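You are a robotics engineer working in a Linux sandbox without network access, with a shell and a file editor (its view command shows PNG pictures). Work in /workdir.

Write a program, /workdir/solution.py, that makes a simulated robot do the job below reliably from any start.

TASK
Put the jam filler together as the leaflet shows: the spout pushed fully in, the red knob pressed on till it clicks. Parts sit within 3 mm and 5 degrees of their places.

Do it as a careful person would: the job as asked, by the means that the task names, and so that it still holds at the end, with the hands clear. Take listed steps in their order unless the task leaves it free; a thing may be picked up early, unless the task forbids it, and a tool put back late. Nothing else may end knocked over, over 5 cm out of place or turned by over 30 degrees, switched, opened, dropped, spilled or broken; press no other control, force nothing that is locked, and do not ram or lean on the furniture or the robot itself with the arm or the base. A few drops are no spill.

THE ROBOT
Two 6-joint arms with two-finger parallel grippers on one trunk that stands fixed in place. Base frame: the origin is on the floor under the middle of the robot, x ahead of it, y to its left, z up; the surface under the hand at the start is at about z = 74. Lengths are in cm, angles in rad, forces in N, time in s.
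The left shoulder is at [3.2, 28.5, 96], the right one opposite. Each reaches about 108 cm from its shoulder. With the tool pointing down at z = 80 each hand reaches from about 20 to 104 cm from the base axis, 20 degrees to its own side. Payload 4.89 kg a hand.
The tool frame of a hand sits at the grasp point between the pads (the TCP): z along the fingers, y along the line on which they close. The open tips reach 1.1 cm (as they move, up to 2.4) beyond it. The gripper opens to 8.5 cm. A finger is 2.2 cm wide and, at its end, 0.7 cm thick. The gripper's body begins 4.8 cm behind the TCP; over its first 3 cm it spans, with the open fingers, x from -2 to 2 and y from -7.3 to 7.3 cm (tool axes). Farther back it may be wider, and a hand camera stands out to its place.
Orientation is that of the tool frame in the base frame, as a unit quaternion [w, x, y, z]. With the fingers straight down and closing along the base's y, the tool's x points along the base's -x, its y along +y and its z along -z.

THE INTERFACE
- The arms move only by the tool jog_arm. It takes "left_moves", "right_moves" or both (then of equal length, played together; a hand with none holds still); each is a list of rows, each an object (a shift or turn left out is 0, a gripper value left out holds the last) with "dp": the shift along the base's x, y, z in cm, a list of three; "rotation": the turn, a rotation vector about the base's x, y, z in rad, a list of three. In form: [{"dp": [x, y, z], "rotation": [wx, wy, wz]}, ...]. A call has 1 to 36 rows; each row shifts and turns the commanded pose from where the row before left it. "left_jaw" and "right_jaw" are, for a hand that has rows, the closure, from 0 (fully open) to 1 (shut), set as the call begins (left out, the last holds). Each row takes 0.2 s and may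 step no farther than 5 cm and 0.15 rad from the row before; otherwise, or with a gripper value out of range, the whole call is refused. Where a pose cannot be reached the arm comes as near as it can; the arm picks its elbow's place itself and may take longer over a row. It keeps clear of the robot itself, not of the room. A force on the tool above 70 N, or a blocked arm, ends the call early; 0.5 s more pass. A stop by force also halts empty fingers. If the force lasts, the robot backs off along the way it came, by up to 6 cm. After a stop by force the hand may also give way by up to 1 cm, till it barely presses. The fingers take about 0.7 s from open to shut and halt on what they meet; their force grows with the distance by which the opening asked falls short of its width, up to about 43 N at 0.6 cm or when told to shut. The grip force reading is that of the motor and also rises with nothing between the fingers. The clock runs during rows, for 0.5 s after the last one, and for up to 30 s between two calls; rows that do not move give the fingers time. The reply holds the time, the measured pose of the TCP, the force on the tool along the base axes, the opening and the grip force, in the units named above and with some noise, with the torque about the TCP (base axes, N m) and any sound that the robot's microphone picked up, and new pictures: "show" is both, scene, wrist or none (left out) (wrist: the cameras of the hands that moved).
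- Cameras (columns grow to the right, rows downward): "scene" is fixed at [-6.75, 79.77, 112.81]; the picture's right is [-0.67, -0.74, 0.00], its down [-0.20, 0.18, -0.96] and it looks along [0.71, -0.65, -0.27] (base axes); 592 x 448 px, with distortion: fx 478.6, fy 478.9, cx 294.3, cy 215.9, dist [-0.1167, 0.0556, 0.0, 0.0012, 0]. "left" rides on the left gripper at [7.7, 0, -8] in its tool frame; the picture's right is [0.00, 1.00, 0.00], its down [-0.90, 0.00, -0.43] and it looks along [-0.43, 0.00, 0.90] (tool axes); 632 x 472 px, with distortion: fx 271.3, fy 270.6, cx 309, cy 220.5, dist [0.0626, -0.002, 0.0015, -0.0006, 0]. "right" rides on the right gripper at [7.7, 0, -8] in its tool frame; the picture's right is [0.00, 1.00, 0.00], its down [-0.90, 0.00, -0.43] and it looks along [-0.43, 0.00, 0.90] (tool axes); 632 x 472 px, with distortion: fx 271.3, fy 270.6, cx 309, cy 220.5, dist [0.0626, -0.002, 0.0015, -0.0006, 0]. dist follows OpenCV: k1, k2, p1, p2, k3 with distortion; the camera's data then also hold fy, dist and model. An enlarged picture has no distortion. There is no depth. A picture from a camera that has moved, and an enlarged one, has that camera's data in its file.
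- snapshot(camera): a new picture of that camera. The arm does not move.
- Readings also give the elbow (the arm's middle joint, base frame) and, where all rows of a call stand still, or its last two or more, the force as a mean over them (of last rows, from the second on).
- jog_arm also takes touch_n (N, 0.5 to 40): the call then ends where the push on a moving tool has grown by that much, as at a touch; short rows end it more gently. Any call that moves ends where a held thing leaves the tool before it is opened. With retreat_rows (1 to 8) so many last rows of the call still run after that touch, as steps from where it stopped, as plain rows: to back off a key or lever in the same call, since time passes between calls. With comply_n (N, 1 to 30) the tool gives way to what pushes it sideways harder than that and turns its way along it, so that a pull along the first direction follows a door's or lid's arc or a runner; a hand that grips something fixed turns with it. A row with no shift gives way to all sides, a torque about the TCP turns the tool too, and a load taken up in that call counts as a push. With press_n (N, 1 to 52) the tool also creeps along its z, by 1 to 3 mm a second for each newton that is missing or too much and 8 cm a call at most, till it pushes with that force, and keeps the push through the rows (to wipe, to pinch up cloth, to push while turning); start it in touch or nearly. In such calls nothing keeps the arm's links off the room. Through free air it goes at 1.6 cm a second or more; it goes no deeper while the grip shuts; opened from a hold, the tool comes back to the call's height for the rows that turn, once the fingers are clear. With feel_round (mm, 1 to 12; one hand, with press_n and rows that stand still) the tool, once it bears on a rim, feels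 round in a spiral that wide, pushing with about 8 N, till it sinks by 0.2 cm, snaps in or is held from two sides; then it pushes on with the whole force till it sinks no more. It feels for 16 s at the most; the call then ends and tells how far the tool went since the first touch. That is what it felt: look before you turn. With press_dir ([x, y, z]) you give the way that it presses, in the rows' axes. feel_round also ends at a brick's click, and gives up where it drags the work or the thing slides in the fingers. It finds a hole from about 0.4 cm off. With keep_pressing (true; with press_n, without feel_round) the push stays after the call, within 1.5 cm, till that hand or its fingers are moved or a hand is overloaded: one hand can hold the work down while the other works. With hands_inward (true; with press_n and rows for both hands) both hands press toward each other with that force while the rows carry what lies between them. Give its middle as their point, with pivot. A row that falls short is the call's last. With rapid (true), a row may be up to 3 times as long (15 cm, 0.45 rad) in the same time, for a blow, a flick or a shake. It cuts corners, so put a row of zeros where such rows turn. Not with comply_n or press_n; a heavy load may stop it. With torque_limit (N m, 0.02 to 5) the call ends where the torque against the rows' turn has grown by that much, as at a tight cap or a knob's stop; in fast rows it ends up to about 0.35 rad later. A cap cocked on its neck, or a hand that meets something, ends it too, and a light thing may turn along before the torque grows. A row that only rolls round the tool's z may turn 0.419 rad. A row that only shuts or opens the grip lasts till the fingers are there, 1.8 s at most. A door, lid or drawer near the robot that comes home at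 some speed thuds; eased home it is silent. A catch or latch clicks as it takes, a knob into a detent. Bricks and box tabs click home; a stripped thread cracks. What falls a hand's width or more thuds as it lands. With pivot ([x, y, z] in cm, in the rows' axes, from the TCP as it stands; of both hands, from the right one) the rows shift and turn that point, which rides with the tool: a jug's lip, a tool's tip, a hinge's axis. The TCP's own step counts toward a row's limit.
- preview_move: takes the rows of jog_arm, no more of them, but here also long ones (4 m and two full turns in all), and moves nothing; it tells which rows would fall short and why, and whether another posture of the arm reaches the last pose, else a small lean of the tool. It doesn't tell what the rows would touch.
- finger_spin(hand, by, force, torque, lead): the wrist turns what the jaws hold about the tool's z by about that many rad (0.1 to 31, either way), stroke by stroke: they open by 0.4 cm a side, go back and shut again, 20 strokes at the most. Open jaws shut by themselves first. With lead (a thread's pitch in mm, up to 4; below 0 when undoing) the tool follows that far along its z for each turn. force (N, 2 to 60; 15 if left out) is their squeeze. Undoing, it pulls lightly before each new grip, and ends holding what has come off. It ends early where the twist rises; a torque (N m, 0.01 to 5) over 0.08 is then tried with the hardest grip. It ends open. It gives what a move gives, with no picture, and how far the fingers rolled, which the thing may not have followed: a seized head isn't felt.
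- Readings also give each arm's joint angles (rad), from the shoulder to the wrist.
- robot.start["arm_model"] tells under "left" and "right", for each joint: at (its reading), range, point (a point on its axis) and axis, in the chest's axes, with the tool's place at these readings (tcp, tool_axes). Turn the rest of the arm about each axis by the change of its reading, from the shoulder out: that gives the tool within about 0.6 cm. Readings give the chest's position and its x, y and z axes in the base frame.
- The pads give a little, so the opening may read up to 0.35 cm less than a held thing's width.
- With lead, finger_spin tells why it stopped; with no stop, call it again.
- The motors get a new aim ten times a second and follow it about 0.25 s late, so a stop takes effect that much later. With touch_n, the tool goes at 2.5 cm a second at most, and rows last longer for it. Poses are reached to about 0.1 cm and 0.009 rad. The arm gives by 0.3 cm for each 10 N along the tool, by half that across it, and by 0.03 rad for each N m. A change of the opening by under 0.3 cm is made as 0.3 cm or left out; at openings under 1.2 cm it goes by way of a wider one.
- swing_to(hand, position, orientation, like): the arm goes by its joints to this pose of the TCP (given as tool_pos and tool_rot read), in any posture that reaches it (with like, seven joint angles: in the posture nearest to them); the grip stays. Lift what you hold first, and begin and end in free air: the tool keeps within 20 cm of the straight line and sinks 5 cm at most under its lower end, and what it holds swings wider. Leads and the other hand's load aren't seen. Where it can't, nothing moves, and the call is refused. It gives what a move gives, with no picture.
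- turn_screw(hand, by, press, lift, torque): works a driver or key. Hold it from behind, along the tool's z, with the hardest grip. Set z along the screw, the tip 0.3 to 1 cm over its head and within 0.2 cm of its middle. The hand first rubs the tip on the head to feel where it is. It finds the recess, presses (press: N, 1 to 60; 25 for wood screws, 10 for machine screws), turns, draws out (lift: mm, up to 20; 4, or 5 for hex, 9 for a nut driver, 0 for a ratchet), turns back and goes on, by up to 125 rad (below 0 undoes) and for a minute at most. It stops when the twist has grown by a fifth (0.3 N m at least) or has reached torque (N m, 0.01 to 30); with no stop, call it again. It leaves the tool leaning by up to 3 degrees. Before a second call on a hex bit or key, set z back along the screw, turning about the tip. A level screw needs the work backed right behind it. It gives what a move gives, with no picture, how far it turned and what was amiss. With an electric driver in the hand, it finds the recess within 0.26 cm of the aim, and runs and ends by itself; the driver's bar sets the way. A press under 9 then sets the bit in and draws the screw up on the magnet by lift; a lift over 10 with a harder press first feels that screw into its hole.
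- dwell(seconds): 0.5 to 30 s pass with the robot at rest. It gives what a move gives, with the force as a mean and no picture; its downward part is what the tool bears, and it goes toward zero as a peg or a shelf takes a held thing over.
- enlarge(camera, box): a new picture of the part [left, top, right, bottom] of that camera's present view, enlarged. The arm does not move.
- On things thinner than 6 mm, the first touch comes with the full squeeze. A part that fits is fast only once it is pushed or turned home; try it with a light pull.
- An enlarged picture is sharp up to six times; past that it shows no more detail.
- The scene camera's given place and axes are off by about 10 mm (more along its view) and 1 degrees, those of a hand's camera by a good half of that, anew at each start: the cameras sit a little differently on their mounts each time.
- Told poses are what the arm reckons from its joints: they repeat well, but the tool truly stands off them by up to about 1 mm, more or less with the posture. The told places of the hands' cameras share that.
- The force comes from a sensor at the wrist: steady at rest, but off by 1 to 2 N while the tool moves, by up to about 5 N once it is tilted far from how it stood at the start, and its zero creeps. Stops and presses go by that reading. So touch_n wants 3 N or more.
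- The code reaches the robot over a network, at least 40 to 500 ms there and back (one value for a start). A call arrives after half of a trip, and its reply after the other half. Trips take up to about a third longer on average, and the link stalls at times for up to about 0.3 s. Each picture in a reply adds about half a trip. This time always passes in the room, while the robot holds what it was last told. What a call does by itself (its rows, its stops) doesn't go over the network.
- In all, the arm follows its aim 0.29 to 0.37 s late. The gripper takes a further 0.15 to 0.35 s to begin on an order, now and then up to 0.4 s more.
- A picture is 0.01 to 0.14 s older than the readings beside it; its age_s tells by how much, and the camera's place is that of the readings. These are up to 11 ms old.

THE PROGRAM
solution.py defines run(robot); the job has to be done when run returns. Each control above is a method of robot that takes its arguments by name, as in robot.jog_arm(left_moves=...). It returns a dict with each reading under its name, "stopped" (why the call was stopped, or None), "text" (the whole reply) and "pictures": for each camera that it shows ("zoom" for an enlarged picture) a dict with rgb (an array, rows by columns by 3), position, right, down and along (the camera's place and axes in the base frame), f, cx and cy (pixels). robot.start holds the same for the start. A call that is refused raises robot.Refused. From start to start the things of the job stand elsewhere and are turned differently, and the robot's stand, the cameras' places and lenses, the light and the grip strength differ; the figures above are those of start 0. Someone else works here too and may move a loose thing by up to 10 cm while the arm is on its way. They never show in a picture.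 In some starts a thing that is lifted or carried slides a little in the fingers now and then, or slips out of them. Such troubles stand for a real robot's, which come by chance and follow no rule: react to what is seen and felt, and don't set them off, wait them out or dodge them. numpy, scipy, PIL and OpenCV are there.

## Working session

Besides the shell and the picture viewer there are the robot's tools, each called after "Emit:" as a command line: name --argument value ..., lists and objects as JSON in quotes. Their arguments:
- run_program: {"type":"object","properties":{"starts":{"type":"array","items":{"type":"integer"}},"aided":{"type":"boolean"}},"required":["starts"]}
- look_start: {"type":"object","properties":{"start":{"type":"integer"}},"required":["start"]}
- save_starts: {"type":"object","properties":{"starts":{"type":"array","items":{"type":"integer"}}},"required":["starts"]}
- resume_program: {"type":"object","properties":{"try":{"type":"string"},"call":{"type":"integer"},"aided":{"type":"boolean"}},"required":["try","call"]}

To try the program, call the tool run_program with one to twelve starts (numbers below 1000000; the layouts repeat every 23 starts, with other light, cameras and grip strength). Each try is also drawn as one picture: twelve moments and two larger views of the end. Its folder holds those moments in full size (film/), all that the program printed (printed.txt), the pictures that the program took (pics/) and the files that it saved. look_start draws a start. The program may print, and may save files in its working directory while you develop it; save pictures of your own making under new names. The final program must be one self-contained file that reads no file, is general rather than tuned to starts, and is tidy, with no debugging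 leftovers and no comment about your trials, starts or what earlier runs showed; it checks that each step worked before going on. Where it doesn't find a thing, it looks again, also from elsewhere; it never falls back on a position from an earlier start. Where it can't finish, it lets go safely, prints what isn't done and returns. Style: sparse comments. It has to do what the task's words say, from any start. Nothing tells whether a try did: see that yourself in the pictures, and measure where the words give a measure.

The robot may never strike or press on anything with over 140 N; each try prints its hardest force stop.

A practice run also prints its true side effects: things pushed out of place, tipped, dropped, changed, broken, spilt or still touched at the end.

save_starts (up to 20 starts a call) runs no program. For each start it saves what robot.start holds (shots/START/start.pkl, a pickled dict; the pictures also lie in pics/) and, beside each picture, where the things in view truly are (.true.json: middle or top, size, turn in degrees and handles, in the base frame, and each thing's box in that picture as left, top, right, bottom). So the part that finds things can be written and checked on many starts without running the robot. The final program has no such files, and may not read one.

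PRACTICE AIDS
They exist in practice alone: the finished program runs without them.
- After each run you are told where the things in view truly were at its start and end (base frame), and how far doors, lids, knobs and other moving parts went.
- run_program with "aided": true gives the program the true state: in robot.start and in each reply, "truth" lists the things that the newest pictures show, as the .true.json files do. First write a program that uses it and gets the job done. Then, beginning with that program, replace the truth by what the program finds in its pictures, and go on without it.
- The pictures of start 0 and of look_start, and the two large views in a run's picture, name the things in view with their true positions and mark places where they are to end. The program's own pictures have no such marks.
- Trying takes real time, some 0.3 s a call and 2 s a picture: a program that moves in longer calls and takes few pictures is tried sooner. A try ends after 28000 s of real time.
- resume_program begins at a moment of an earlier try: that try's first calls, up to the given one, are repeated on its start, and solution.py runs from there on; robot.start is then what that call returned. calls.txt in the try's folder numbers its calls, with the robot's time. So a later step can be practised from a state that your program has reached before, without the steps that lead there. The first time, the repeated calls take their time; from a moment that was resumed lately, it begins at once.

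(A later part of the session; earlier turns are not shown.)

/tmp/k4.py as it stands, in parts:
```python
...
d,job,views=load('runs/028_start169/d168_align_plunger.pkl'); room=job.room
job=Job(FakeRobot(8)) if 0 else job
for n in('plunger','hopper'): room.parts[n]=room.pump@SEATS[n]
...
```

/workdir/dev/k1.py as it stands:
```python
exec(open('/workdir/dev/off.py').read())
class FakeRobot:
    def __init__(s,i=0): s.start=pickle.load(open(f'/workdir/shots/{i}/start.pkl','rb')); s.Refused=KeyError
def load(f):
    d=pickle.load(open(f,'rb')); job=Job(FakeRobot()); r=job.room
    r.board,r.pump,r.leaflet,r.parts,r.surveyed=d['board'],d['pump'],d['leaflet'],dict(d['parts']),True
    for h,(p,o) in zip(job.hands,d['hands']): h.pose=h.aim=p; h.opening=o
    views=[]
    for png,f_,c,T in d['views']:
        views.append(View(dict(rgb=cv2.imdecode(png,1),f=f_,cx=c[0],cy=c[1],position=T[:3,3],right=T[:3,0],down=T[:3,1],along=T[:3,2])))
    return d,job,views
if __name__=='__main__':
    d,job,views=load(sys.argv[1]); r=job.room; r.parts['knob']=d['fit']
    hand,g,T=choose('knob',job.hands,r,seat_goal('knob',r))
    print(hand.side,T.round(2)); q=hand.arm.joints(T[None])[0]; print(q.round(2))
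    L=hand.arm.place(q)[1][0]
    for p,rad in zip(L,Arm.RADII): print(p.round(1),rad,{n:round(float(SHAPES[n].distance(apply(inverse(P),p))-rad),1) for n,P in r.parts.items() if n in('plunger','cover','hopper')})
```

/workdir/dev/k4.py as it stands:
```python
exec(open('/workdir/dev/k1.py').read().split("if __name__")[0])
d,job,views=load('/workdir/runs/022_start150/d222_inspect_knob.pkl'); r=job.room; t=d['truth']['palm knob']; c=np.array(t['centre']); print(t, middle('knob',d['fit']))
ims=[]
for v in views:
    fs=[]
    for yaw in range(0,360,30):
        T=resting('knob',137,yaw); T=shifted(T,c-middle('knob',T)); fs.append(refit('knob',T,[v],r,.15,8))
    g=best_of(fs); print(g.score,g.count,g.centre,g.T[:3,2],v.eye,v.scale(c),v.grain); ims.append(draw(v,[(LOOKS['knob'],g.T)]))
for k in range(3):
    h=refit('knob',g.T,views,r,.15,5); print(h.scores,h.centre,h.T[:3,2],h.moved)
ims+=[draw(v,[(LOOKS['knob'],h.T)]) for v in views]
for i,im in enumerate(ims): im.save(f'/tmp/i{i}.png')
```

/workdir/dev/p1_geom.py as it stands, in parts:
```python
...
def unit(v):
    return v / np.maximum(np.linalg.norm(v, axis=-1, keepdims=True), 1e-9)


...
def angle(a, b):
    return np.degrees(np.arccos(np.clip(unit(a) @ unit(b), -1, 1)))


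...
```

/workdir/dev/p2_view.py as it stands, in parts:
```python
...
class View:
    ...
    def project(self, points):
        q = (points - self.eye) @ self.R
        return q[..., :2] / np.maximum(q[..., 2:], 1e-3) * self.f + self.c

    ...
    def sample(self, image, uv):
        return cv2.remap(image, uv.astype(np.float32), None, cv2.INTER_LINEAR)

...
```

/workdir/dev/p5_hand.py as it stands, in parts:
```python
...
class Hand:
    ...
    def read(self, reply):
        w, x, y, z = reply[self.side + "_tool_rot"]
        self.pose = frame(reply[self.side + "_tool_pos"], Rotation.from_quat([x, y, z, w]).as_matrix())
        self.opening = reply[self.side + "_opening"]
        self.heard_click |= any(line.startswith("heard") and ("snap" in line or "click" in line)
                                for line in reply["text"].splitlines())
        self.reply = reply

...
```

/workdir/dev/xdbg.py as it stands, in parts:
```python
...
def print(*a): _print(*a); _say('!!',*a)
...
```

Emit:
save_starts --starts '[169]'

```text
shots/169: start.pkl, pics/000_scene.true.json, pics/000_right.true.json, pics/000_left.true.json
```

```bash
cd /workdir; sed -i 's/^job=Job(FakeRobot(8)) if 0 else job/job=Job(FakeRobot(169)); job.room.__dict__.update(room.__dict__); room=job.room/' /tmp/k4.py; python3 -W ignore /tmp/k4.py; sed -n '/^\[18[0-9]/,/^\[201/p' runs/028_start169/dbg.txt | cut -c1-200
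```

```text
[[ -0.03   0.94  -0.33  82.56]
 [  0.08   0.34   0.94 -10.47]
 [  1.    -0.    -0.09  83.87]
 [  0.     0.     0.     1.  ]]
[[-0.05  1.57  0.    0.23  0.41  0.21]] [False] [-9.]
['ball', 'spring', 'spout', 'cover', 'knob', 'hopper', 'plunger']
[False] [-0.05  1.57  0.    0.23  0.41  0.21] links [3. 3. 3. 3. 3. 3. 3. 3. 3. 3. 3.] fold 8.83 grip [3.   3.   1.38 3.   3.   2.89 3.   3.   3.   0.73 2.71]
[False] [-0.05  1.56  0.    0.22  0.41  0.21] links [3. 3. 3. 3. 3. 3. 3. 3. 3. 3. 3.] fold 8.83 grip [3.   3.   2.02 3.   3.   3.   3.   3.   3.   0.09 2.8 ]
[False] [-0.05  1.55  0.    0.21  0.41  0.21] links [3. 3. 3. 3. 3. 3. 3. 3. 3. 3. 3.] fold 8.83 grip [ 3.    3.    2.43  3.    3.    3.    3.    3.    3.   -0.1   2.93]
[False] [-0.06  1.57  0.    0.23  0.42  0.21] links [3. 3. 3. 3. 3. 3. 3. 3. 3. 3. 3.] fold 8.81 grip [3.   3.   2.14 3.   3.   3.   3.   3.   3.   1.25 3.  ]
[False] [-0.08  1.57  0.    0.22  0.43  0.2 ] links [3. 3. 3. 3. 3. 3. 3. 3. 3. 3. 3.] fold 8.79 grip [3.   3.   3.   3.   3.   3.   3.   3.   3.   1.84 3.  ]
[False] [-0.1   1.57  0.    0.21  0.45  0.19] links [3. 3. 3. 3. 3. 3. 3. 3. 3. 3. 3.] fold 8.75 grip [3. 3. 3. 3. 3. 3. 3. 3. 3. 3. 3.]
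None 9.684099435806274
None 11.790542125701904
None 11.83122992515564
[180 503s]    miss right [-0.08, -0.18, 0.12] [0.006, -0.001, -0.006] 21 {'pace': 4.2}
[181 503s] inspect hopper True [0.81, 0.74] [2.4, -32.7, 2.6] [-0.08, -0.87, 0.49] err[0.11, -0.07, -0.04] tilt 60/61 alt 0.0
[181 503s] plan hopper:right w4.12 th80 sp2 p1.1 z[-0.0, -0.3, -0.9]
[188 520s] picked 0.68 moved [-0.06, -0.03, -0.02] open 4.09 28.7
[190 532s]    miss right [-0.09, -0.0, 0.16] [-0.005, 0.005, -0.001] 51 {'pace': 3.0}
[192 532s]   watch [(0.68, 93, [0.04, 0.03, 0.01]), (0.47, 39, [0.0, -0.02, 0.03])] 
[192 532s] aligned hopper [0.72, 0.65] dhold [-0.12, 0.03, -0.15] 5.3 err[0.07, 0.01, -0.09] tilt 5/5 far
[195 541s]   watch [(0.71, 164, [0.06, 0.04, 0.01]), (0.68, 312, [0.01, 0.0, 0.01])] 
[195 541s] aligned hopper [0.66, 0.65] dhold [0.01, -0.03, 0.02] 0.2 err[0.05, -0.05, -0.07] tilt 0/0 close
[196 546s]   ready off [-0.06, 0.04, -0.03]
[197 550s]    jog right F [-1.2, -2.0, -1.4] open 4.03 stopped in row 17 (right hand): touch []
[197 550s] pushed True release 0.4 at [0.01, -0.03, 0.5] F [-1.2, -2.0, -1.4]
[199 553s]    miss right [-0.16, -0.0, 0.01] [-0.005, -0.003, -0.005] 1 {'pace': 1.0, 'touch_n': 8}
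[201 553s]   watch [(0.73, 202, [0.06, 0.05, 0.04]), (0.71, 237, [0.01, 0.0, 0.01])] 
```

```bash
cd /workdir; cat > /tmp/k5.py <<'EOF'
exec(open('/workdir/dev/k1.py').read().split("if __name__")[0])
import glob
np.set_printoptions(precision=2,suppress=True,linewidth=200)
for f in sorted(glob.glob('runs/028*/d*align_plunger.pkl'))[:5]:
    d,job,views=load(f); T=d['fit']
    for v in views:
        out=unit(np.cross(T[:3,2],np.cross(v.eye-T[:3,3],T[:3,2])))
        hs=np.arange(0.4,1.5,.05); P=T[:3,3]+hs[:,None]*T[:3,2]+1.03*out
        g=v.sample(v.rgb[...,1].astype(np.float32),v.project(P)[None])[0]
        print(f[5:17],round(angle(v.eye-T[:3,3],T[:3,2])),g.astype(int))
print(hs)
EOF
python3 -W ignore /tmp/k5.py; cd runs/028_start169; python3 - <<'EOF'
import json,glob
for f in sorted(glob.glob('pics/1[3-9]*.json')):
    d=json.load(open(f)); print(f,[round(x,1) for x in d['position']],round(d['f']))
EOF
```

```text
028_start162 34 [149 152 155 152 150 150 153 154 133  74  41  38  38  40  43 101 154 150 151 150 149 150]
028_start162 57 [112 115 116 115 111 117 117 113 116  66  20  20  20  20  20  38 115 120 118 115 121 119]
028_start163 36 [131 130 130 132 130 132 130 140  84  31  35  32  33  35  31 117 134 129 129 129 130 130]
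028_start163 58 [109 110 112 110 110 113 111 111 116  47  19  17  20  19  19  41 127 115 116 117 117 115]
028_start163 36 [112 112 112 112 113 112 113 116  92  33  26  28  28  28  32  80 115 112 114 114 114 113]
028_start163 57 [100 101  99  99 101 103 103 102  92  13  14  14  15  19  17  69 107 107 108 108 109 110]
028_start167 34 [112 115 117 117 112 112 110 122  93  25  23  25  26  30  30  74 116 117 120 122 118 118]
028_start167 53 [110 110 110 110 110 110 116 112  96  53  27  15  18  23  36  64  94 111 110 109 109 110]
028_start169 70 [170 167 166 169 168 170 169 168 171  64  27  32  35  32  40  60 178 167 167 166 167 166]
028_start169 59 [141 141 141 141 140 140 143 141 112  51  19  23  27  27  37  77 128 146 138 138 137 136]
[0.4  0.45 0.5  0.55 0.6  0.65 0.7  0.75 0.8  0.85 0.9  0.95 1.   1.05 1.1  1.15 1.2  1.25 1.3  1.35 1.4  1.45]
pics/133_zoom.json [71.6, -15.2, 107.8] 757
pics/134_zoom.json [-5.9, 97.2, 168.9] 3236
pics/138_zoom.json [73.9, 10.7, 102.2] 585
pics/140_zoom.json [74.0, -7.6, 102.4] 720
pics/144_zoom.json [62.7, 23.9, 114.8] 399
pics/146_zoom.json [62.8, -6.1, 113.4] 399
pics/150_zoom.json [62.9, -35.7, 114.2] 398
pics/152_zoom.json [63.5, -5.5, 112.8] 398
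pics/156_zoom.json [68.8, 18.8, 97.8] 625
pics/159_zoom.json [68.9, 0.2, 98.2] 645
pics/163_zoom.json [78.5, 9.8, 94.3] 572
pics/165_zoom.json [71.1, 3.8, 108.1] 752
pics/167_zoom.json [71.3, -29.4, 102.0] 810
pics/171_zoom.json [68.9, 17.5, 97.2] 735
pics/173_zoom.json [68.9, -0.4, 97.3] 659
pics/176_zoom.json [78.6, 9.7, 94.0] 569
pics/179_zoom.json [70.9, 3.9, 108.1] 708
pics/181_zoom.json [71.3, -29.2, 102.3] 762
pics/184_zoom.json [69.0, 17.8, 96.9] 661
pics/186_zoom.json [69.0, -0.6, 97.1] 728
pics/190_zoom.json [78.7, 10.1, 94.0] 569
pics/196_zoom.json [-5.9, 97.2, 168.9] 3239
pics/197_zoom.json [69.1, -1.8, 91.1] 456
pics/199_zoom.json [-5.9, 97.2, 168.9] 3239
```

```bash
cd /workdir; ls dev; wc -l dev/p*.py; cat dev/p5_hand.py
```

```text
b1.py
b2.py
ba.py
build.sh
c1.py
ed.py
g1.py
g2.py
g3.py
g4.py
g5.py
g6.py
g7.py
k1.py
k2.py
k3.py
k4.py
k5.py
k6.py
k7.py
k8.py
k9.py
lg.py
m1.py
m2.pkl
m2.py
m3.pkl
m3.py
m4.py
m5.py
m6.pkl
m6.py
m7.py
m8.py
m9.py
mont.py
off.py
p1_geom.py
p2_view.py
p3_things.py
p4_robot.py
p5_hand.py
p6_find.py
p7_plan.py
p8_job.py
r1.py
s1.py
s2.py
s3.py
s4.py
sc.py
t1.py
tab.py
x0.py
x1.py
x2.py
x3.py
x4.py
x5.py
x6.py
x7.py
x8.py
x9.py
xdata.py
xdbg.py
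  266 dev/p1_geom.py
  246 dev/p2_view.py
  108 dev/p3_things.py
  110 dev/p4_robot.py
  245 dev/p5_hand.py
  218 dev/p6_find.py
  139 dev/p7_plan.py
  451 dev/p8_job.py
 1783 total


# ---------------------------------------------------------------- moving and looking

RUN_UP = 3.0
RELEASE_SPARE = 1.2


class Trouble(Exception):
    """A step did not go as it should."""


class PumpMoved(Trouble):
    """The pump is not where it was last seen."""


class Missing(Exception):
    """A thing can't be found."""


class Hand:
    def __init__(self, robot, side, room):
        self.robot, self.side, self.room = robot, side, room
        self.arm, self.heard_click = Arm(side, robot.start), False
        self.read(robot.start)
        self.aim = self.pose
        self.camera = Camera(robot, side, self.pose)
        self.other = self.facing = None
        self.berth = 1.0
        self.load = self.hold = self.width = None

    def read(self, reply):
        w, x, y, z = reply[self.side + "_tool_rot"]
        self.pose = frame(reply[self.side + "_tool_pos"], Rotation.from_quat([x, y, z, w]).as_matrix())
        self.opening = reply[self.side + "_opening"]
        self.heard_click |= any(line.startswith("heard") and ("snap" in line or "click" in line)
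                                for line in reply["text"].splitlines())
        self.reply = reply

    def send(self, poses, pace, still=0, **options):
        rows, origin, self.facing = [], self.aim, None
        for T in poses:
            d = difference(T, self.aim)
            n = int(max(length(d[:3]) / pace, length(d[3:]) / (0.035 * pace))) + 1
            rows += [{"dp": (d[:3] / n).tolist(), "rotation": (d[3:] / n).tolist()}] * n
            self.aim = T
        rows += [{}] * still
        for part in np.array_split(np.arange(len(rows)), (len(rows) + 35) // 36):
            self.read(self.robot.jog_arm(**{self.side + "_moves": [rows[i] for i in part]}, **options))
            stopped = "leant" if "leant on" in self.reply["text"] else self.reply["stopped"]
            if stopped:
                break
        # The rows build on the commanded pose, which the robot does not tell; aim is kept in step with it.
        error = difference(self.pose, self.aim)
        if stopped and "row's line" in stopped:
            way = difference(self.aim, origin)
            share = (self.pose - origin)[:3, 3] @ way[:3] / max(way[:3] @ way[:3], 1e-9)
            self.aim = nudged(origin, share * way, origin[:3, 3])
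        elif not stopped and length(error[:3]) < 0.13 and length(error[3:]) < 0.012:
            self.aim = nudged(self.aim, 0.4 * error, self.aim[:3, 3])
        elif stopped or "touch_n" not in options:
            self.aim = self.pose
        return stopped

    def jog(self, poses=(), width=None, pace=4.0, **options):
        """Go through the poses in straight rows; gives the reason for an early stop, if any."""
        if width is not None:
            options[self.side + "_jaw"] = closure(width)
        stopped = self.send(poses, pace, **options)
        if self.load and self.opening < 0.45 * self.width:
            name, T, self.load = self.load, self.pose @ self.hold, None
            self.room.parts[name] = shifted(T, Z * (self.room.board[2, 3] - apply(T, SKINS[name])[:, 2].min()))
            mishap = f"the {name} slipped out of the fingers"
        elif stopped == "leant":
            self.berth += 1
            mishap = f"the {self.side} arm touched something"
        else:
            return stopped
        self.send([shifted(self.aim, 4 * Z - 2 * self.aim[:3, 2])], 1.0, touch_n=8)
        raise Trouble(mishap)

    def reach(self, poses, **options):
        """Go through free air, and insist on arriving."""
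        goal = poses[-1]
        for _ in range(2):
            stopped = self.jog(poses, **options)
            miss = length(difference(self.pose, goal) * np.repeat((1, 12), 3))
            if not stopped and miss < 0.4:
                return
            if stopped or miss > 2:
                break
            poses, options = [goal], {"pace": 1.0}
        raise Trouble(f"the {self.side} arm did not arrive ({stopped})")

    def bringing(self, target):
        """The tool pose that puts the load at target, its spin aside."""
        T = self.pose @ self.hold
        return (frame(target[:3, 3] - T[:3, 3]) if self.load == "ball" else motion(T, target)) @ self.pose

    def let_go(self):
        """Open a little and draw the fingers back."""
        self.load = None
        self.jog(width=self.width + RELEASE_SPARE, still=2)
        self.jog([shifted(self.aim, -RELEASE_SPARE * RUN_UP * self.aim[:3, 2])], pace=1.0, touch_n=8)

    def spheres(self):
        links = self.arm.place(self.arm.joints(self.pose[None])[0])[1][0]
        return np.vstack([links, apply(self.pose, HAND_CENTRES)]), np.r_[Arm.RADII, HAND_RADII]

    def gaps(self, T, opening=None, skip=(), alone=False):
        """The room left round the arm at each tool pose; below 0 where it would touch or can't go.

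        With alone, its load and the other arm are left out.
        """
        q, ok = self.arm.joints(T)
        gap = np.where(ok, 3.0, -9.0)
        if not ok.any():
            return gap
        T, obstacles = T[ok], self.room.obstacles(skip)
        links, hand = self.arm.place(q[ok])[1], carry(T, HAND_CENTRES)
        folded = length(hand[:, :, None] - links[:, None, 9:17]) - HAND_RADII[:, None] - 5.5
        g = np.minimum(clearance(obstacles, links, Arm.RADII + self.berth), 4 * folded.min((1, 2)))
        if not alone:
            theirs, radii = self.other.spheres()
            apart = length(np.hstack([links, hand])[:, :, None] - theirs) - radii[:, None] - radii - 2.5
            g = np.minimum(g, apart.min((1, 2)))
        _, points, radii = gripper(round(self.opening if opening is None else opening, 1))
        close = (g > -0.5) & (clearance(obstacles, hand, HAND_RADII, 2.0) < 2.0)
        if close.any():
            g[close] = np.minimum(g[close], clearance(obstacles, carry(T[close], points), radii))
        if self.load and not alone:
            g = np.minimum(g, clearance(obstacles, carry(T @ self.hold, SKINS[self.load])))
        gap[ok] = g
        return gap

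    def route(self, goal, tries=600):
        """The legs of a clear path, or None. Trees of stops grow from both ends until they meet."""
        ends = np.array([self.aim, goal])
        margins, postures = self.gaps(ends), self.arm.joints(ends)[0]
        if margins[1] < 0:
            return None

        def leg(a, b):
            """The tool runs straight and turns as the joints would; near the ends less room will do."""
            qa, qb = self.arm.joints(np.array([a, b]))[0]
            share = np.linspace(0, 1, int(length((qb - qa) * Arm.LEVER) / 2) + 2)[:, None]
            T = self.arm.place(qa + share * (qb - qa))[0]
            T[:, :3, 3] = a[:3, 3] + share * (b - a)[:3, 3]
            q = self.arm.joints(T)[0]
            gain = length((q[:, None] - postures) * Arm.LEVER) * (0.04 + 0.15 * np.maximum(-margins, 0))
            needed = np.minimum((margins - 0.1 + gain).min(1), 1.3)
            clear = np.abs(np.diff(q, axis=0)).max() < 0.35 and all(
                (self.gaps(T[some]) >= needed[some]).all() for some in (slice(None, None, -5), slice(1, None)))
            return [T] if clear else []

        def near(T, size):
            ways = (-T[:3, 2], Z, (Z - X + RNG.normal(size=3)) / 2, RNG.normal(size=3) / 2)
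            kind = RNG.integers(len(ways))
            if kind == 3:
                q = self.arm.joints(T[None])[0] + RNG.normal(size=6) * size * (0, 0, 0, 0.03, 0.03, 0.06)
                T = frame(T[:3, 3], self.arm.place(q)[0][0, :3, :3])
            return shifted(T, size * ways[kind])

        def shortened(legs):
            for j in range(len(legs) - 1, 0, -1):
                direct = leg(legs[0][0], legs[j][-1])
                if direct:
                    return direct + shortened(legs[j + 1:])
            return legs and legs[:1] + shortened(legs[1:])

        path, trees = leg(*ends), [[(T, [])] for T in ends]
        for k in range(0 if path else tries):
            mine, theirs = trees[k % 2], trees[1 - k % 2]
            T, trail = mine[int(len(mine) * RNG.random() ** 2)]
            stop = near(T, RNG.uniform(1, min(8 + k / 3, 20)))
            step = self.arm.joints(stop[None])[1][0] and stop[2, 3] < SURFACE + 50 and leg(T, stop)
            if step:
                mine.append((stop, trail + step))
                for T, rest in (theirs[0], min(theirs, key=lambda node: np.abs(node[0] - stop).sum()), theirs[-1]):
                    link = leg(stop, T)
                    if link:
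                        there, back = (trail + step + link, rest)[::-1 if k % 2 else 1]
                        return shortened(there + [poses[::-1] for poses in back[::-1]])
        return path or None

    def travel(self, goal, legs=None):
        legs = legs or self.route(goal)
        if not legs:
            raise Trouble(f"no clear way for the {self.side} arm")
        pace, stops = 3.0 if self.load else 4.2, [self.aim]
        for poses in legs:
            for T, after in zip(poses[1:], poses[2:]):
                d = difference(after, stops[-1])
                if max(length(d[:3]), length(d[3:]) / 0.035) > pace:
                    stops.append(T)
            stops += [poses[-1]] * 2
        self.reach(stops[1:], pace=pace)

    def park(self):
        home = frame(self.arm.base + self.arm.mirror * (34, 10, 12), DOWN)
        if length(difference(self.pose, home)) > 1:
            self.travel(home)

    def blinds(self):
        """The gripper, and the arm behind it."""
        centres, radii = self.spheres()
        behind = apply(inverse(self.pose), centres)[:, 2] < -9
        behind[:len(Arm.RADII)] = True
        return [(gripper(round(self.opening, 1))[0], self.pose), (Beads(centres[behind], radii[behind]), np.eye(4))]

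    def picture(self, point=None, radius=None):
        return self.camera.picture(self.pose, self.blinds()[:1] + self.other.blinds(), point, radius)

    def face(self, point, distance, sight, scatter=0.4, spot=None, heading=None, marks=None, skip=(), most=np.inf,
             unlike=()):
        """Bring the camera to where it sees the point, about along sight and at that spot of its picture.

        At most that share of the marks may be hidden, and the sight must differ from that of the unlike views.
        """
        n = 700
        sights = unit(unit(sight) + RNG.normal(size=(n, 3)) * RNG.random((n, 1)) * scatter)
        spots = RNG.uniform((-0.4, -0.5), (0.4, 0.05), (n, 2)) if spot is None else np.tile(spot, (n, 1))
        cameras = np.tile(np.eye(4), (n, 1, 1))
        cameras[:, :3, 3] = eyes = point - distance * sights
        cameras[:, :3, :3] = (bases(sights, RNG.normal(size=(n, 3)))
                              @ bases(np.column_stack([spots, np.ones(n)]), X).transpose(0, 2, 1))
        T = cameras @ inverse(self.camera.lens @ self.camera.mount)
        q, ok = self.arm.joints(T)
        for view in unlike:
            ok &= angle(sights, point - view.eye) > 28
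        price = length((q - self.arm.joints(self.pose[None])[0]) * Arm.LEVER) / 50 + Arm.strain(q)
        price += np.where(ok, length(sights - unit(sight)) * 2 / scatter, np.inf)
        if heading is not None:
            price += 3 * length(cameras[:, :3, 0] - heading)
        best = np.argsort(price)[:min(300, ok.sum())]
        best = best[self.gaps(T[best]) > 1.5][:20]
        marks, blinds = point[None] if marks is None else marks, self.room.blinds(skip) + self.other.blinds()
        unseen = {i: 1 - in_sight(marks, eyes[i], blinds, 0.08).mean() for i in best}
        for i in sorted(best, key=lambda i: price[i] + 8 * unseen[i])[:4]:
            legs = unseen[i] < most and self.route(T[i], 100)
            if legs:
                self.travel(T[i], legs)
                self.facing = point
                return True
        return False
```

```bash
cd /workdir; cat dev/p1_geom.py dev/p4_robot.py
```

```text
import functools
import itertools

import cv2
import numpy as np
from scipy.optimize import least_squares
from scipy.spatial.transform import Rotation

X, Y, Z = np.eye(3)
RNG = np.random.default_rng(0)


# ---------------------------------------------------------------- geometry

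def vec(*values):
    return np.array(values, float)


def unit(v):
    return v / np.maximum(np.linalg.norm(v, axis=-1, keepdims=True), 1e-9)


def length(v):
    return np.linalg.norm(v, axis=-1)


def rotation(w):
    return Rotation.from_rotvec(w).as_matrix()


def turn(axis, degrees):
    return rotation(np.radians(degrees) * axis)


def rotvec(R):
    return Rotation.from_matrix(R).as_rotvec()


def angle(a, b):
    return np.degrees(np.arccos(np.clip(unit(a) @ unit(b), -1, 1)))


def frame(position=(0, 0, 0), R=np.eye(3)):
    T = np.eye(4)
    T[:3, :3], T[:3, 3] = R, position
    return T


def bases(z, x):
    """Rotations whose z is as given and whose x is as near as can be."""
    z = unit(z)
    y = unit(np.cross(z, x))
    return np.stack([np.cross(y, z), y, z], -1)


def along(position, axis):
    return frame(position, bases(axis, X if abs(unit(axis)[2]) > 0.94 else Z))


def inverse(T):
    return frame(-T[:3, :3].T @ T[:3, 3], T[:3, :3].T)


def apply(T, points):
    return np.asarray(points, float) @ T[:3, :3].T + T[:3, 3]


def carry(frames, points):
    """The points as placed by each of several frames."""
    return points @ frames[:, :3, :3].transpose(0, 2, 1) + frames[:, None, :3, 3]


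def shifted(T, d):
    T = np.array(T)
    T[..., :3, 3] += d
    return T


def nudged(T, d, centre):
    """T shifted by d[:3] and turned by d[3:] about centre."""
    R = rotation(d[3:])
    return frame(centre + d[:3] + R @ (T[:3, 3] - centre), R @ T[:3, :3])


def difference(T, T0):
    return np.r_[T[:3, 3] - T0[:3, 3], rotvec(T[:3, :3] @ T0[:3, :3].T)]


def motion(A, B):
    """The least motion that takes A's origin and z axis to B's."""
    R = turn(unit(np.cross(A[:3, 2], B[:3, 2])), angle(A[:3, 2], B[:3, 2]))
    return frame(B[:3, 3] - R @ A[:3, 3], R)


def line_points(a, b, step):
    n = max(1, int(round(length(b - a) / step)))
    return a + np.outer((np.arange(n) + 0.5) / n, b - a), np.tile(unit(b - a), (n, 1))


class Lathe:
    """A solid of revolution about z; its (radius, height) outline runs up the outside."""
    CELL, RIM = 0.02, 1.5

    def __init__(self, outline, crease=20):
        self.outline = p = np.array(outline, float)
        self.side = np.roll(p, -1, 0) - p
        self.normal = unit(self.side[:, ::-1] * (1, -1))
        self.real = p[:, 0] + np.roll(p[:, 0], -1) > 0
        self.sharp = (self.normal * np.roll(self.normal, 1, 0)).sum(1) < np.cos(np.radians(crease))
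        self.low = vec(0, p[:, 1].min() - self.RIM)
        self.high = p.max(0) + self.RIM
        self.centre = vec(0, 0, (p[:, 1].min() + p[:, 1].max()) / 2)
        self.half = vec(p[:, 0].max(), p[:, 0].max(), np.ptp(p[:, 1]) / 2)
        self.radius = np.hypot(p[:, 0], p[:, 1] - self.centre[2]).max()

    def table(self):
        r, h = np.meshgrid(*(np.arange(a, b + 2 * self.CELL, self.CELL)
                             for a, b in zip(self.low, self.high)), indexing="ij")
        r = r + 1e-6
        near, inside = np.full(r.shape, np.inf), np.zeros(r.shape, bool)
        for (r0, h0), (dr, dh) in zip(self.outline[self.real], self.side[self.real]):
            t = np.clip(((r - r0) * dr + (h - h0) * dh) / (dr * dr + dh * dh), 0, 1)
            near = np.minimum(near, np.hypot(r - r0 - t * dr, h - h0 - t * dh))
            if dh:
                inside ^= ((h0 > h) != (h0 + dh > h)) & (r < r0 + (h - h0) * dr / dh)
        return np.where(inside, -near, near).astype(np.float32)

    def distance(self, p):
        r, h = np.hypot(p[..., 0], p[..., 1]), p[..., 2]
        rc, hc = np.minimum(r, self.high[0]), np.clip(h, self.low[1], self.high[1])
        i, j = (rc / self.CELL + 0.5).astype(int), ((hc - self.low[1]) / self.CELL + 0.5).astype(int)
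        return self.table[i, j] + np.hypot(r - rc, h - hc)

    def edges(self, eye, step):
        """Points and tangents of the creases and the outline, as seen from eye."""
        found = []
        rho, phi = np.hypot(eye[0], eye[1]) + 1e-9, np.arctan2(eye[1], eye[0])
        for i, (r, h) in enumerate(self.outline):
            if r > 0:
                n = max(10, int(2 * np.pi * r / step))
                a = (np.arange(n) + 0.37 * i) * 2 * np.pi / n
                if not self.sharp[i]:
                    sight = np.column_stack([rho * np.cos(a - phi) - r, np.full(n, eye[2] - h)])
                    a = a[(sight @ self.normal[i]) * (sight @ self.normal[i - 1]) < 0]
                c, s = np.cos(a), np.sin(a)
                found.append((np.column_stack([r * c, r * s, h + 0 * a]), np.column_stack([-s, c, 0 * a])))
            (nr, nh), (dr, dh) = self.normal[i], self.side[i]
            if self.real[i] and nr > 0.05:
                k = (nr * r - nh * (eye[2] - h)) / (nr * rho)
                for a in (phi + np.arccos(k), phi - np.arccos(k)) if abs(k) < 1 else ():
                    out = vec(np.cos(a), np.sin(a), 0)
                    found.append(line_points(out * r + Z * h, out * (r + dr) + Z * (h + dh), step))
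        return [np.vstack(part) for part in zip(*found)]

    def surface(self, step):
        rings = np.vstack([np.vstack([p, line_points(p, p + s, step)[0]]) if length(s) > step else p
                           for p, s in zip(self.outline[self.real], self.side[self.real])])
        points = []
        for r, h in rings:
            a = np.linspace(0, 2 * np.pi, max(1, int(2 * np.pi * r / step + 0.9)), endpoint=False)
            points.append(np.column_stack([r * np.cos(a), r * np.sin(a), h + 0 * a]))
        return np.vstack(points)


class Block:
    """A box between two corners; its drawn edges stop short of the rounded corners."""

    def __init__(self, low, high, corner=0.0):
        self.low, self.high, self.corner = vec(*low), vec(*high), corner
        self.centre, self.half = (self.low + self.high) / 2, (self.high - self.low) / 2
        self.radius = length(self.half)

    def distance(self, p):
        q = np.abs(p - self.centre) - self.half
        return length(np.maximum(q, 0)) + np.minimum(q.max(-1), 0)

    def grid(self, step, inset=0.0):
        reach = np.maximum(self.half - inset, 0)
        axes = [np.linspace(-r, r, 1 + int(np.ceil(2 * r / step - 0.1))) for r in reach]
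        return self.centre + np.array(list(itertools.product(*axes)))

    def edges(self, eye, step):
        found = []
        for k, u, v in itertools.product(range(2 if self.corner else 3), (-1, 1), (-1, 1)):
            middle = self.centre + np.roll((0, u, v), k) * self.half
            reach = np.eye(3)[k] * (self.half[k] - self.corner)
            found.append(line_points(middle - reach, middle + reach, 2 * step))
        return [np.vstack(part) for part in zip(*found)]


class Beads:
    """A chain of spheres."""

    def __init__(self, centres, radii):
        self.centres, self.radii = centres, radii
        self.centre = centres.mean(0)
        self.radius = (length(centres - self.centre) + radii).max()

    def distance(self, p):
        return (length(p[..., None, :] - self.centres) - self.radii).min(-1)


class Body:
    """Shapes at fixed places in one frame."""

    def __init__(self, *shapes):
        self.shapes = [s if isinstance(s, tuple) else (s, np.eye(4)) for s in shapes]
        self.into = [inverse(T) for _, T in self.shapes]
        self.centre = apply(self.shapes[0][1], self.shapes[0][0].centre)
        self.radius = max(length(apply(T, s.centre) - self.centre) + s.radius for s, T in self.shapes)

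    def distance(self, p):
        return np.min([s.distance(apply(T, p)) for (s, _), T in zip(self.shapes, self.into)], 0)

    def edges(self, eye, step):
        found = []
        for (shape, T), into in zip(self.shapes, self.into):
            points, tangents = shape.edges(apply(into, eye), step)
            found.append((apply(T, points), tangents @ T[:3, :3].T))
        return [np.vstack(part) for part in zip(*found)]


def hidden(shape, points, eye, depth=0.025):
    """Which sight lines from the points to the eye pass through the shape."""
    ray = unit(eye - points)
    middle = ((shape.centre - points) * ray).sum(1)
    half = np.sqrt(np.maximum(shape.radius ** 2 - ((shape.centre - points) ** 2).sum(1) + middle ** 2, 0))
    t, end = np.maximum(middle - half, 0.06), np.minimum(middle + half, length(eye - points) - 1)
    blocked = np.zeros(len(points), bool)
    live = np.flatnonzero(t < end)
    while len(live):
        ahead = t[live, None] + np.arange(4) * 0.08
        d = shape.distance(points[live, None] + ahead[..., None] * ray[live, None])
        blocked[live] = d.min(1) < -depth
        t[live] = ahead[:, -1] + np.maximum(0.7 * d[:, -1], 0.1)
        live = live[~blocked[live] & (t[live] < end[live])]
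    return blocked


class Coil:
    """A helical wire along z whose ends are closed."""

    def __init__(self, radius, wire, height, turns, dead):
        self.r, self.wire, self.turns, self.dead = radius, wire, turns, dead
        self.rise = height - 2 * wire
        self.centre, self.radius = vec(0, 0, height / 2), np.hypot(radius + wire, height / 2)
        self.spacing = 2.6 * self.radius

    def height(self, turns):
        return self.wire + self.rise * np.clip((turns - self.dead) / (self.turns - 2 * self.dead), 0, 1)

    def distance(self, p):
        turns = np.arctan2(p[..., 1], p[..., 0])[..., None] / (2 * np.pi) + np.arange(int(self.turns) + 2)
        gap = np.abs(p[..., 2:] - self.height(turns)) + 9 * ((turns < 0) | (turns > self.turns))
        return np.hypot(np.hypot(p[..., 0], p[..., 1]) - self.r, gap.min(-1)) - self.wire

    def edges(self, eye, step):
        turns = np.arange(0, self.turns, step / (2 * np.pi * self.r))
        a = 2 * np.pi * turns
        line = np.column_stack([self.r * np.cos(a), self.r * np.sin(a), self.height(turns)])
        ahead = np.column_stack([self.r * np.cos(a + 0.01), self.r * np.sin(a + 0.01),
                                 self.height(turns + 0.005 / np.pi)])
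        tangents = unit(ahead - line)
        side = self.wire * unit(np.cross(tangents, eye - line))
        return np.vstack([line + side, line - side]), np.vstack([tangents, tangents])


# ---------------------------------------------------------------- the robot's shape and joints

DOWN = np.diag([-1.0, 1, -1])
WIDE = 8.52
CAMERA = frame((8.2, 0, -9.6), turn(Y, -25.4))
HAND_CENTRES = np.array([(0, 0, -0.5), (0, 3.5, -4), (0, -3.5, -4), (0, 3, -8.5), (0, -3, -8.5), (8.2, 0, -9.6),
                         (-4, 0, -10), (0, 0, -13), (0, 0, -17)])
HAND_RADII = vec(3.2, 4, 4, 4.3, 4.3, 2.8, 3, 4.3, 4.3)


def fingertip(opening):
    """How far the fingertips reach beyond the TCP."""
    return np.sqrt(5.75 ** 2 - (opening / 2 - 0.56) ** 2) - 3.3


def closure(opening):
    return float(np.clip(1 - opening / WIDE, 0, 1))


def link(a, b, thickness, width):
    a, b = vec(0, *a), vec(0, *b)
    z = unit(b - a)
    box = Block((-width / 2, -thickness / 2, -0.4), (width / 2, thickness / 2, length(b - a) + 0.4))
    return box, frame(a, np.column_stack([X, np.cross(z, X), z]))


@functools.lru_cache(None)
def gripper(opening):
    """The gripper's body in the tool frame, and spheres that fill it."""
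    y, tip = opening / 2, fingertip(opening)
    swing = 0.7 - np.arcsin((y - 0.56) / 5.75)
    knee = (3.06 + 3.21 * np.cos(swing - 0.19), -8.35 + 3.21 * np.sin(swing - 0.19))
    pad = Block((-1.1, y, tip - 3.85), (1.1, y + 0.72, tip))
    finger = [(Block((-0.75, y + 0.7, tip - 3.9), (0.75, y + 1.42, tip - 0.6)), np.eye(4)),
              link((y + 0.9, tip - 4.3), (y + 2.77, tip - 5.1), 1.4, 2.8),
              link((y + 0.76, tip - 4.6), (1.32, -7.75), 1.3, 3.9),
              link((y + 2.77, tip - 5.1), knee, 1.3, 2.0)]
    other = frame(R=turn(Z, 180))
    boxes = finger + [(box, other @ T) for box, T in finger] + [
        (Block((-1.7, -2.0, -8), (1.7, 2.0, -5)), np.eye(4)),
        (Block((-2, -4.2, -10.8), (2, 4.2, -6.8)), np.eye(4)),
        (Block((-5.7, -1.5, -12.2), (-3.2, 1.5, -8.2)), np.eye(4)),
        (Block((-1.5, -1.6, -1.5), (1.5, 1.6, 1.5)), CAMERA)]
    spheres = [(pad.grid(0.72), 0.0), (apply(other, pad.grid(0.72)), 0.0), (vec(5.5, 0, -11.4)[None], 1.7),
               (np.outer(np.arange(-13, -21, -2.5), Z), 4.9)]
    for box, T in boxes:
        r = box.half.min()
        spheres.append((apply(T, box.grid(1.5 * r, 0.8 * r)), 1.15 * r + 0.25))
    body = Body((pad, np.eye(4)), (pad, other), *boxes[:-1])
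    return body, np.vstack([p for p, _ in spheres]), np.concatenate([np.full(len(p), r) for p, r in spheres])


class Arm:
    """Kinematics with the elbow up and the wrist unflipped; the left arm mirrors the right."""
    UPPER, FORE, ASIDE, WRIST, TOOL = 42.5, 39.2, 13.35, 10.0, 24.2
    LOW = vec(-1.0, -1.0, 0.22, -1.0, 0.2, -2.95)
    HIGH = vec(1.6, 1.8, 2.7, 4.6, 2.8, 2.95)
    LEVER = vec(85, 85, 55, 28, 25, 9)
    RADII = np.r_[np.full(7, 7.0), np.full(9, 6.2), np.full(7, 4.8)]

    def __init__(self, side, start):
        self.mirror = vec(1, -1, 1) if side == "left" else vec(1, 1, 1)
        self.base = np.add(start["chest position"], start["arm_model"][side]["point"][0])

    def joints(self, T):
        """The joint angles for each tool pose, and whether they are in range."""
        x, z = T[:, :3, 0] * self.mirror, T[:, :3, 2] * self.mirror
        centre = (T[:, :3, 3] - self.base) * self.mirror - self.TOOL * z
        pan = np.arctan2(centre[:, 1], centre[:, 0]) - np.arcsin(np.minimum(self.ASIDE / length(centre[:, :2]), 1))
        ahead = np.column_stack([np.cos(pan), np.sin(pan), 0 * pan])
        bend = np.arccos(np.clip((z * np.cross(Z, ahead)).sum(1), -1, 1))
        pitch = np.arctan2((z * ahead).sum(1), -z[:, 2])
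        u = -np.cos(pitch)[:, None] * ahead - np.sin(pitch)[:, None] * Z
        wrist = centre + self.WRIST * u
        r, h = (wrist * ahead).sum(1), wrist[:, 2]
        cosine = (r * r + h * h - self.UPPER ** 2 - self.FORE ** 2) / (2 * self.UPPER * self.FORE)
        elbow = np.arccos(np.clip(cosine, -1, 1))
        lift = np.arctan2(r, h) - np.arctan2(self.FORE * np.sin(elbow), self.UPPER + self.FORE * np.cos(elbow))
        roll = np.arctan2((x * np.cross(z, u)).sum(1), (x * u).sum(1))
        q = np.column_stack([pan, lift, elbow, lift + elbow + pitch, bend, roll])
        return q, ((q > self.LOW) & (q < self.HIGH)).all(1)

    @classmethod
    def strain(cls, q):
        """A price for postures near the ends of the joints' ranges."""
        return (np.clip(1 - np.minimum(q - cls.LOW, cls.HIGH - q) / 0.35, 0, 1) ** 2).sum(-1)

    def place(self, q):
        """The tool poses for rows of joint angles, and the centres of spheres along the links."""
        pan, lift, elbow, nod, bend, roll = q.T[:, :, None]
        ahead = np.cos(pan) * X + np.sin(pan) * Y
        aside = np.cross(Z, ahead)
        pitch = nod - lift - elbow
        knee = self.UPPER * (np.sin(lift) * ahead + np.cos(lift) * Z)
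        wrist = knee + self.FORE * (np.sin(lift + elbow) * ahead + np.cos(lift + elbow) * Z)
        u = -np.cos(pitch) * ahead - np.sin(pitch) * Z
        z = np.cos(bend) * aside + np.sin(bend) * (np.sin(pitch) * ahead - np.cos(pitch) * Z)
        x = np.cos(roll) * u + np.sin(roll) * np.cross(z, u)
        corner = wrist + self.ASIDE * aside
        T = np.tile(np.eye(4), (len(q), 1, 1))
        T[:, :3, 0], T[:, :3, 2] = x * self.mirror, z * self.mirror
        T[:, :3, 1] = np.cross(T[:, :3, 2], T[:, :3, 0])
        T[:, :3, 3] = (corner - self.WRIST * u + self.TOOL * z) * self.mirror + self.base
        links = [knee * k + 13.8 * aside for k in (0.4, 0.6, 0.8, 1)] + [knee + k * aside for k in (-1, 6, 16)]
        links += [knee + (wrist - knee) * k + 0.7 * aside for k in np.linspace(0.15, 1.03, 9)]
        links += [wrist + 4.5 * aside, wrist + 9 * aside, corner + 2 * u, corner - 2 * u, corner - 6 * u]
        links += [corner - self.WRIST * u + k * z for k in (-2, 2)]
        return T, np.stack(links, 1) * self.mirror + self.base
```

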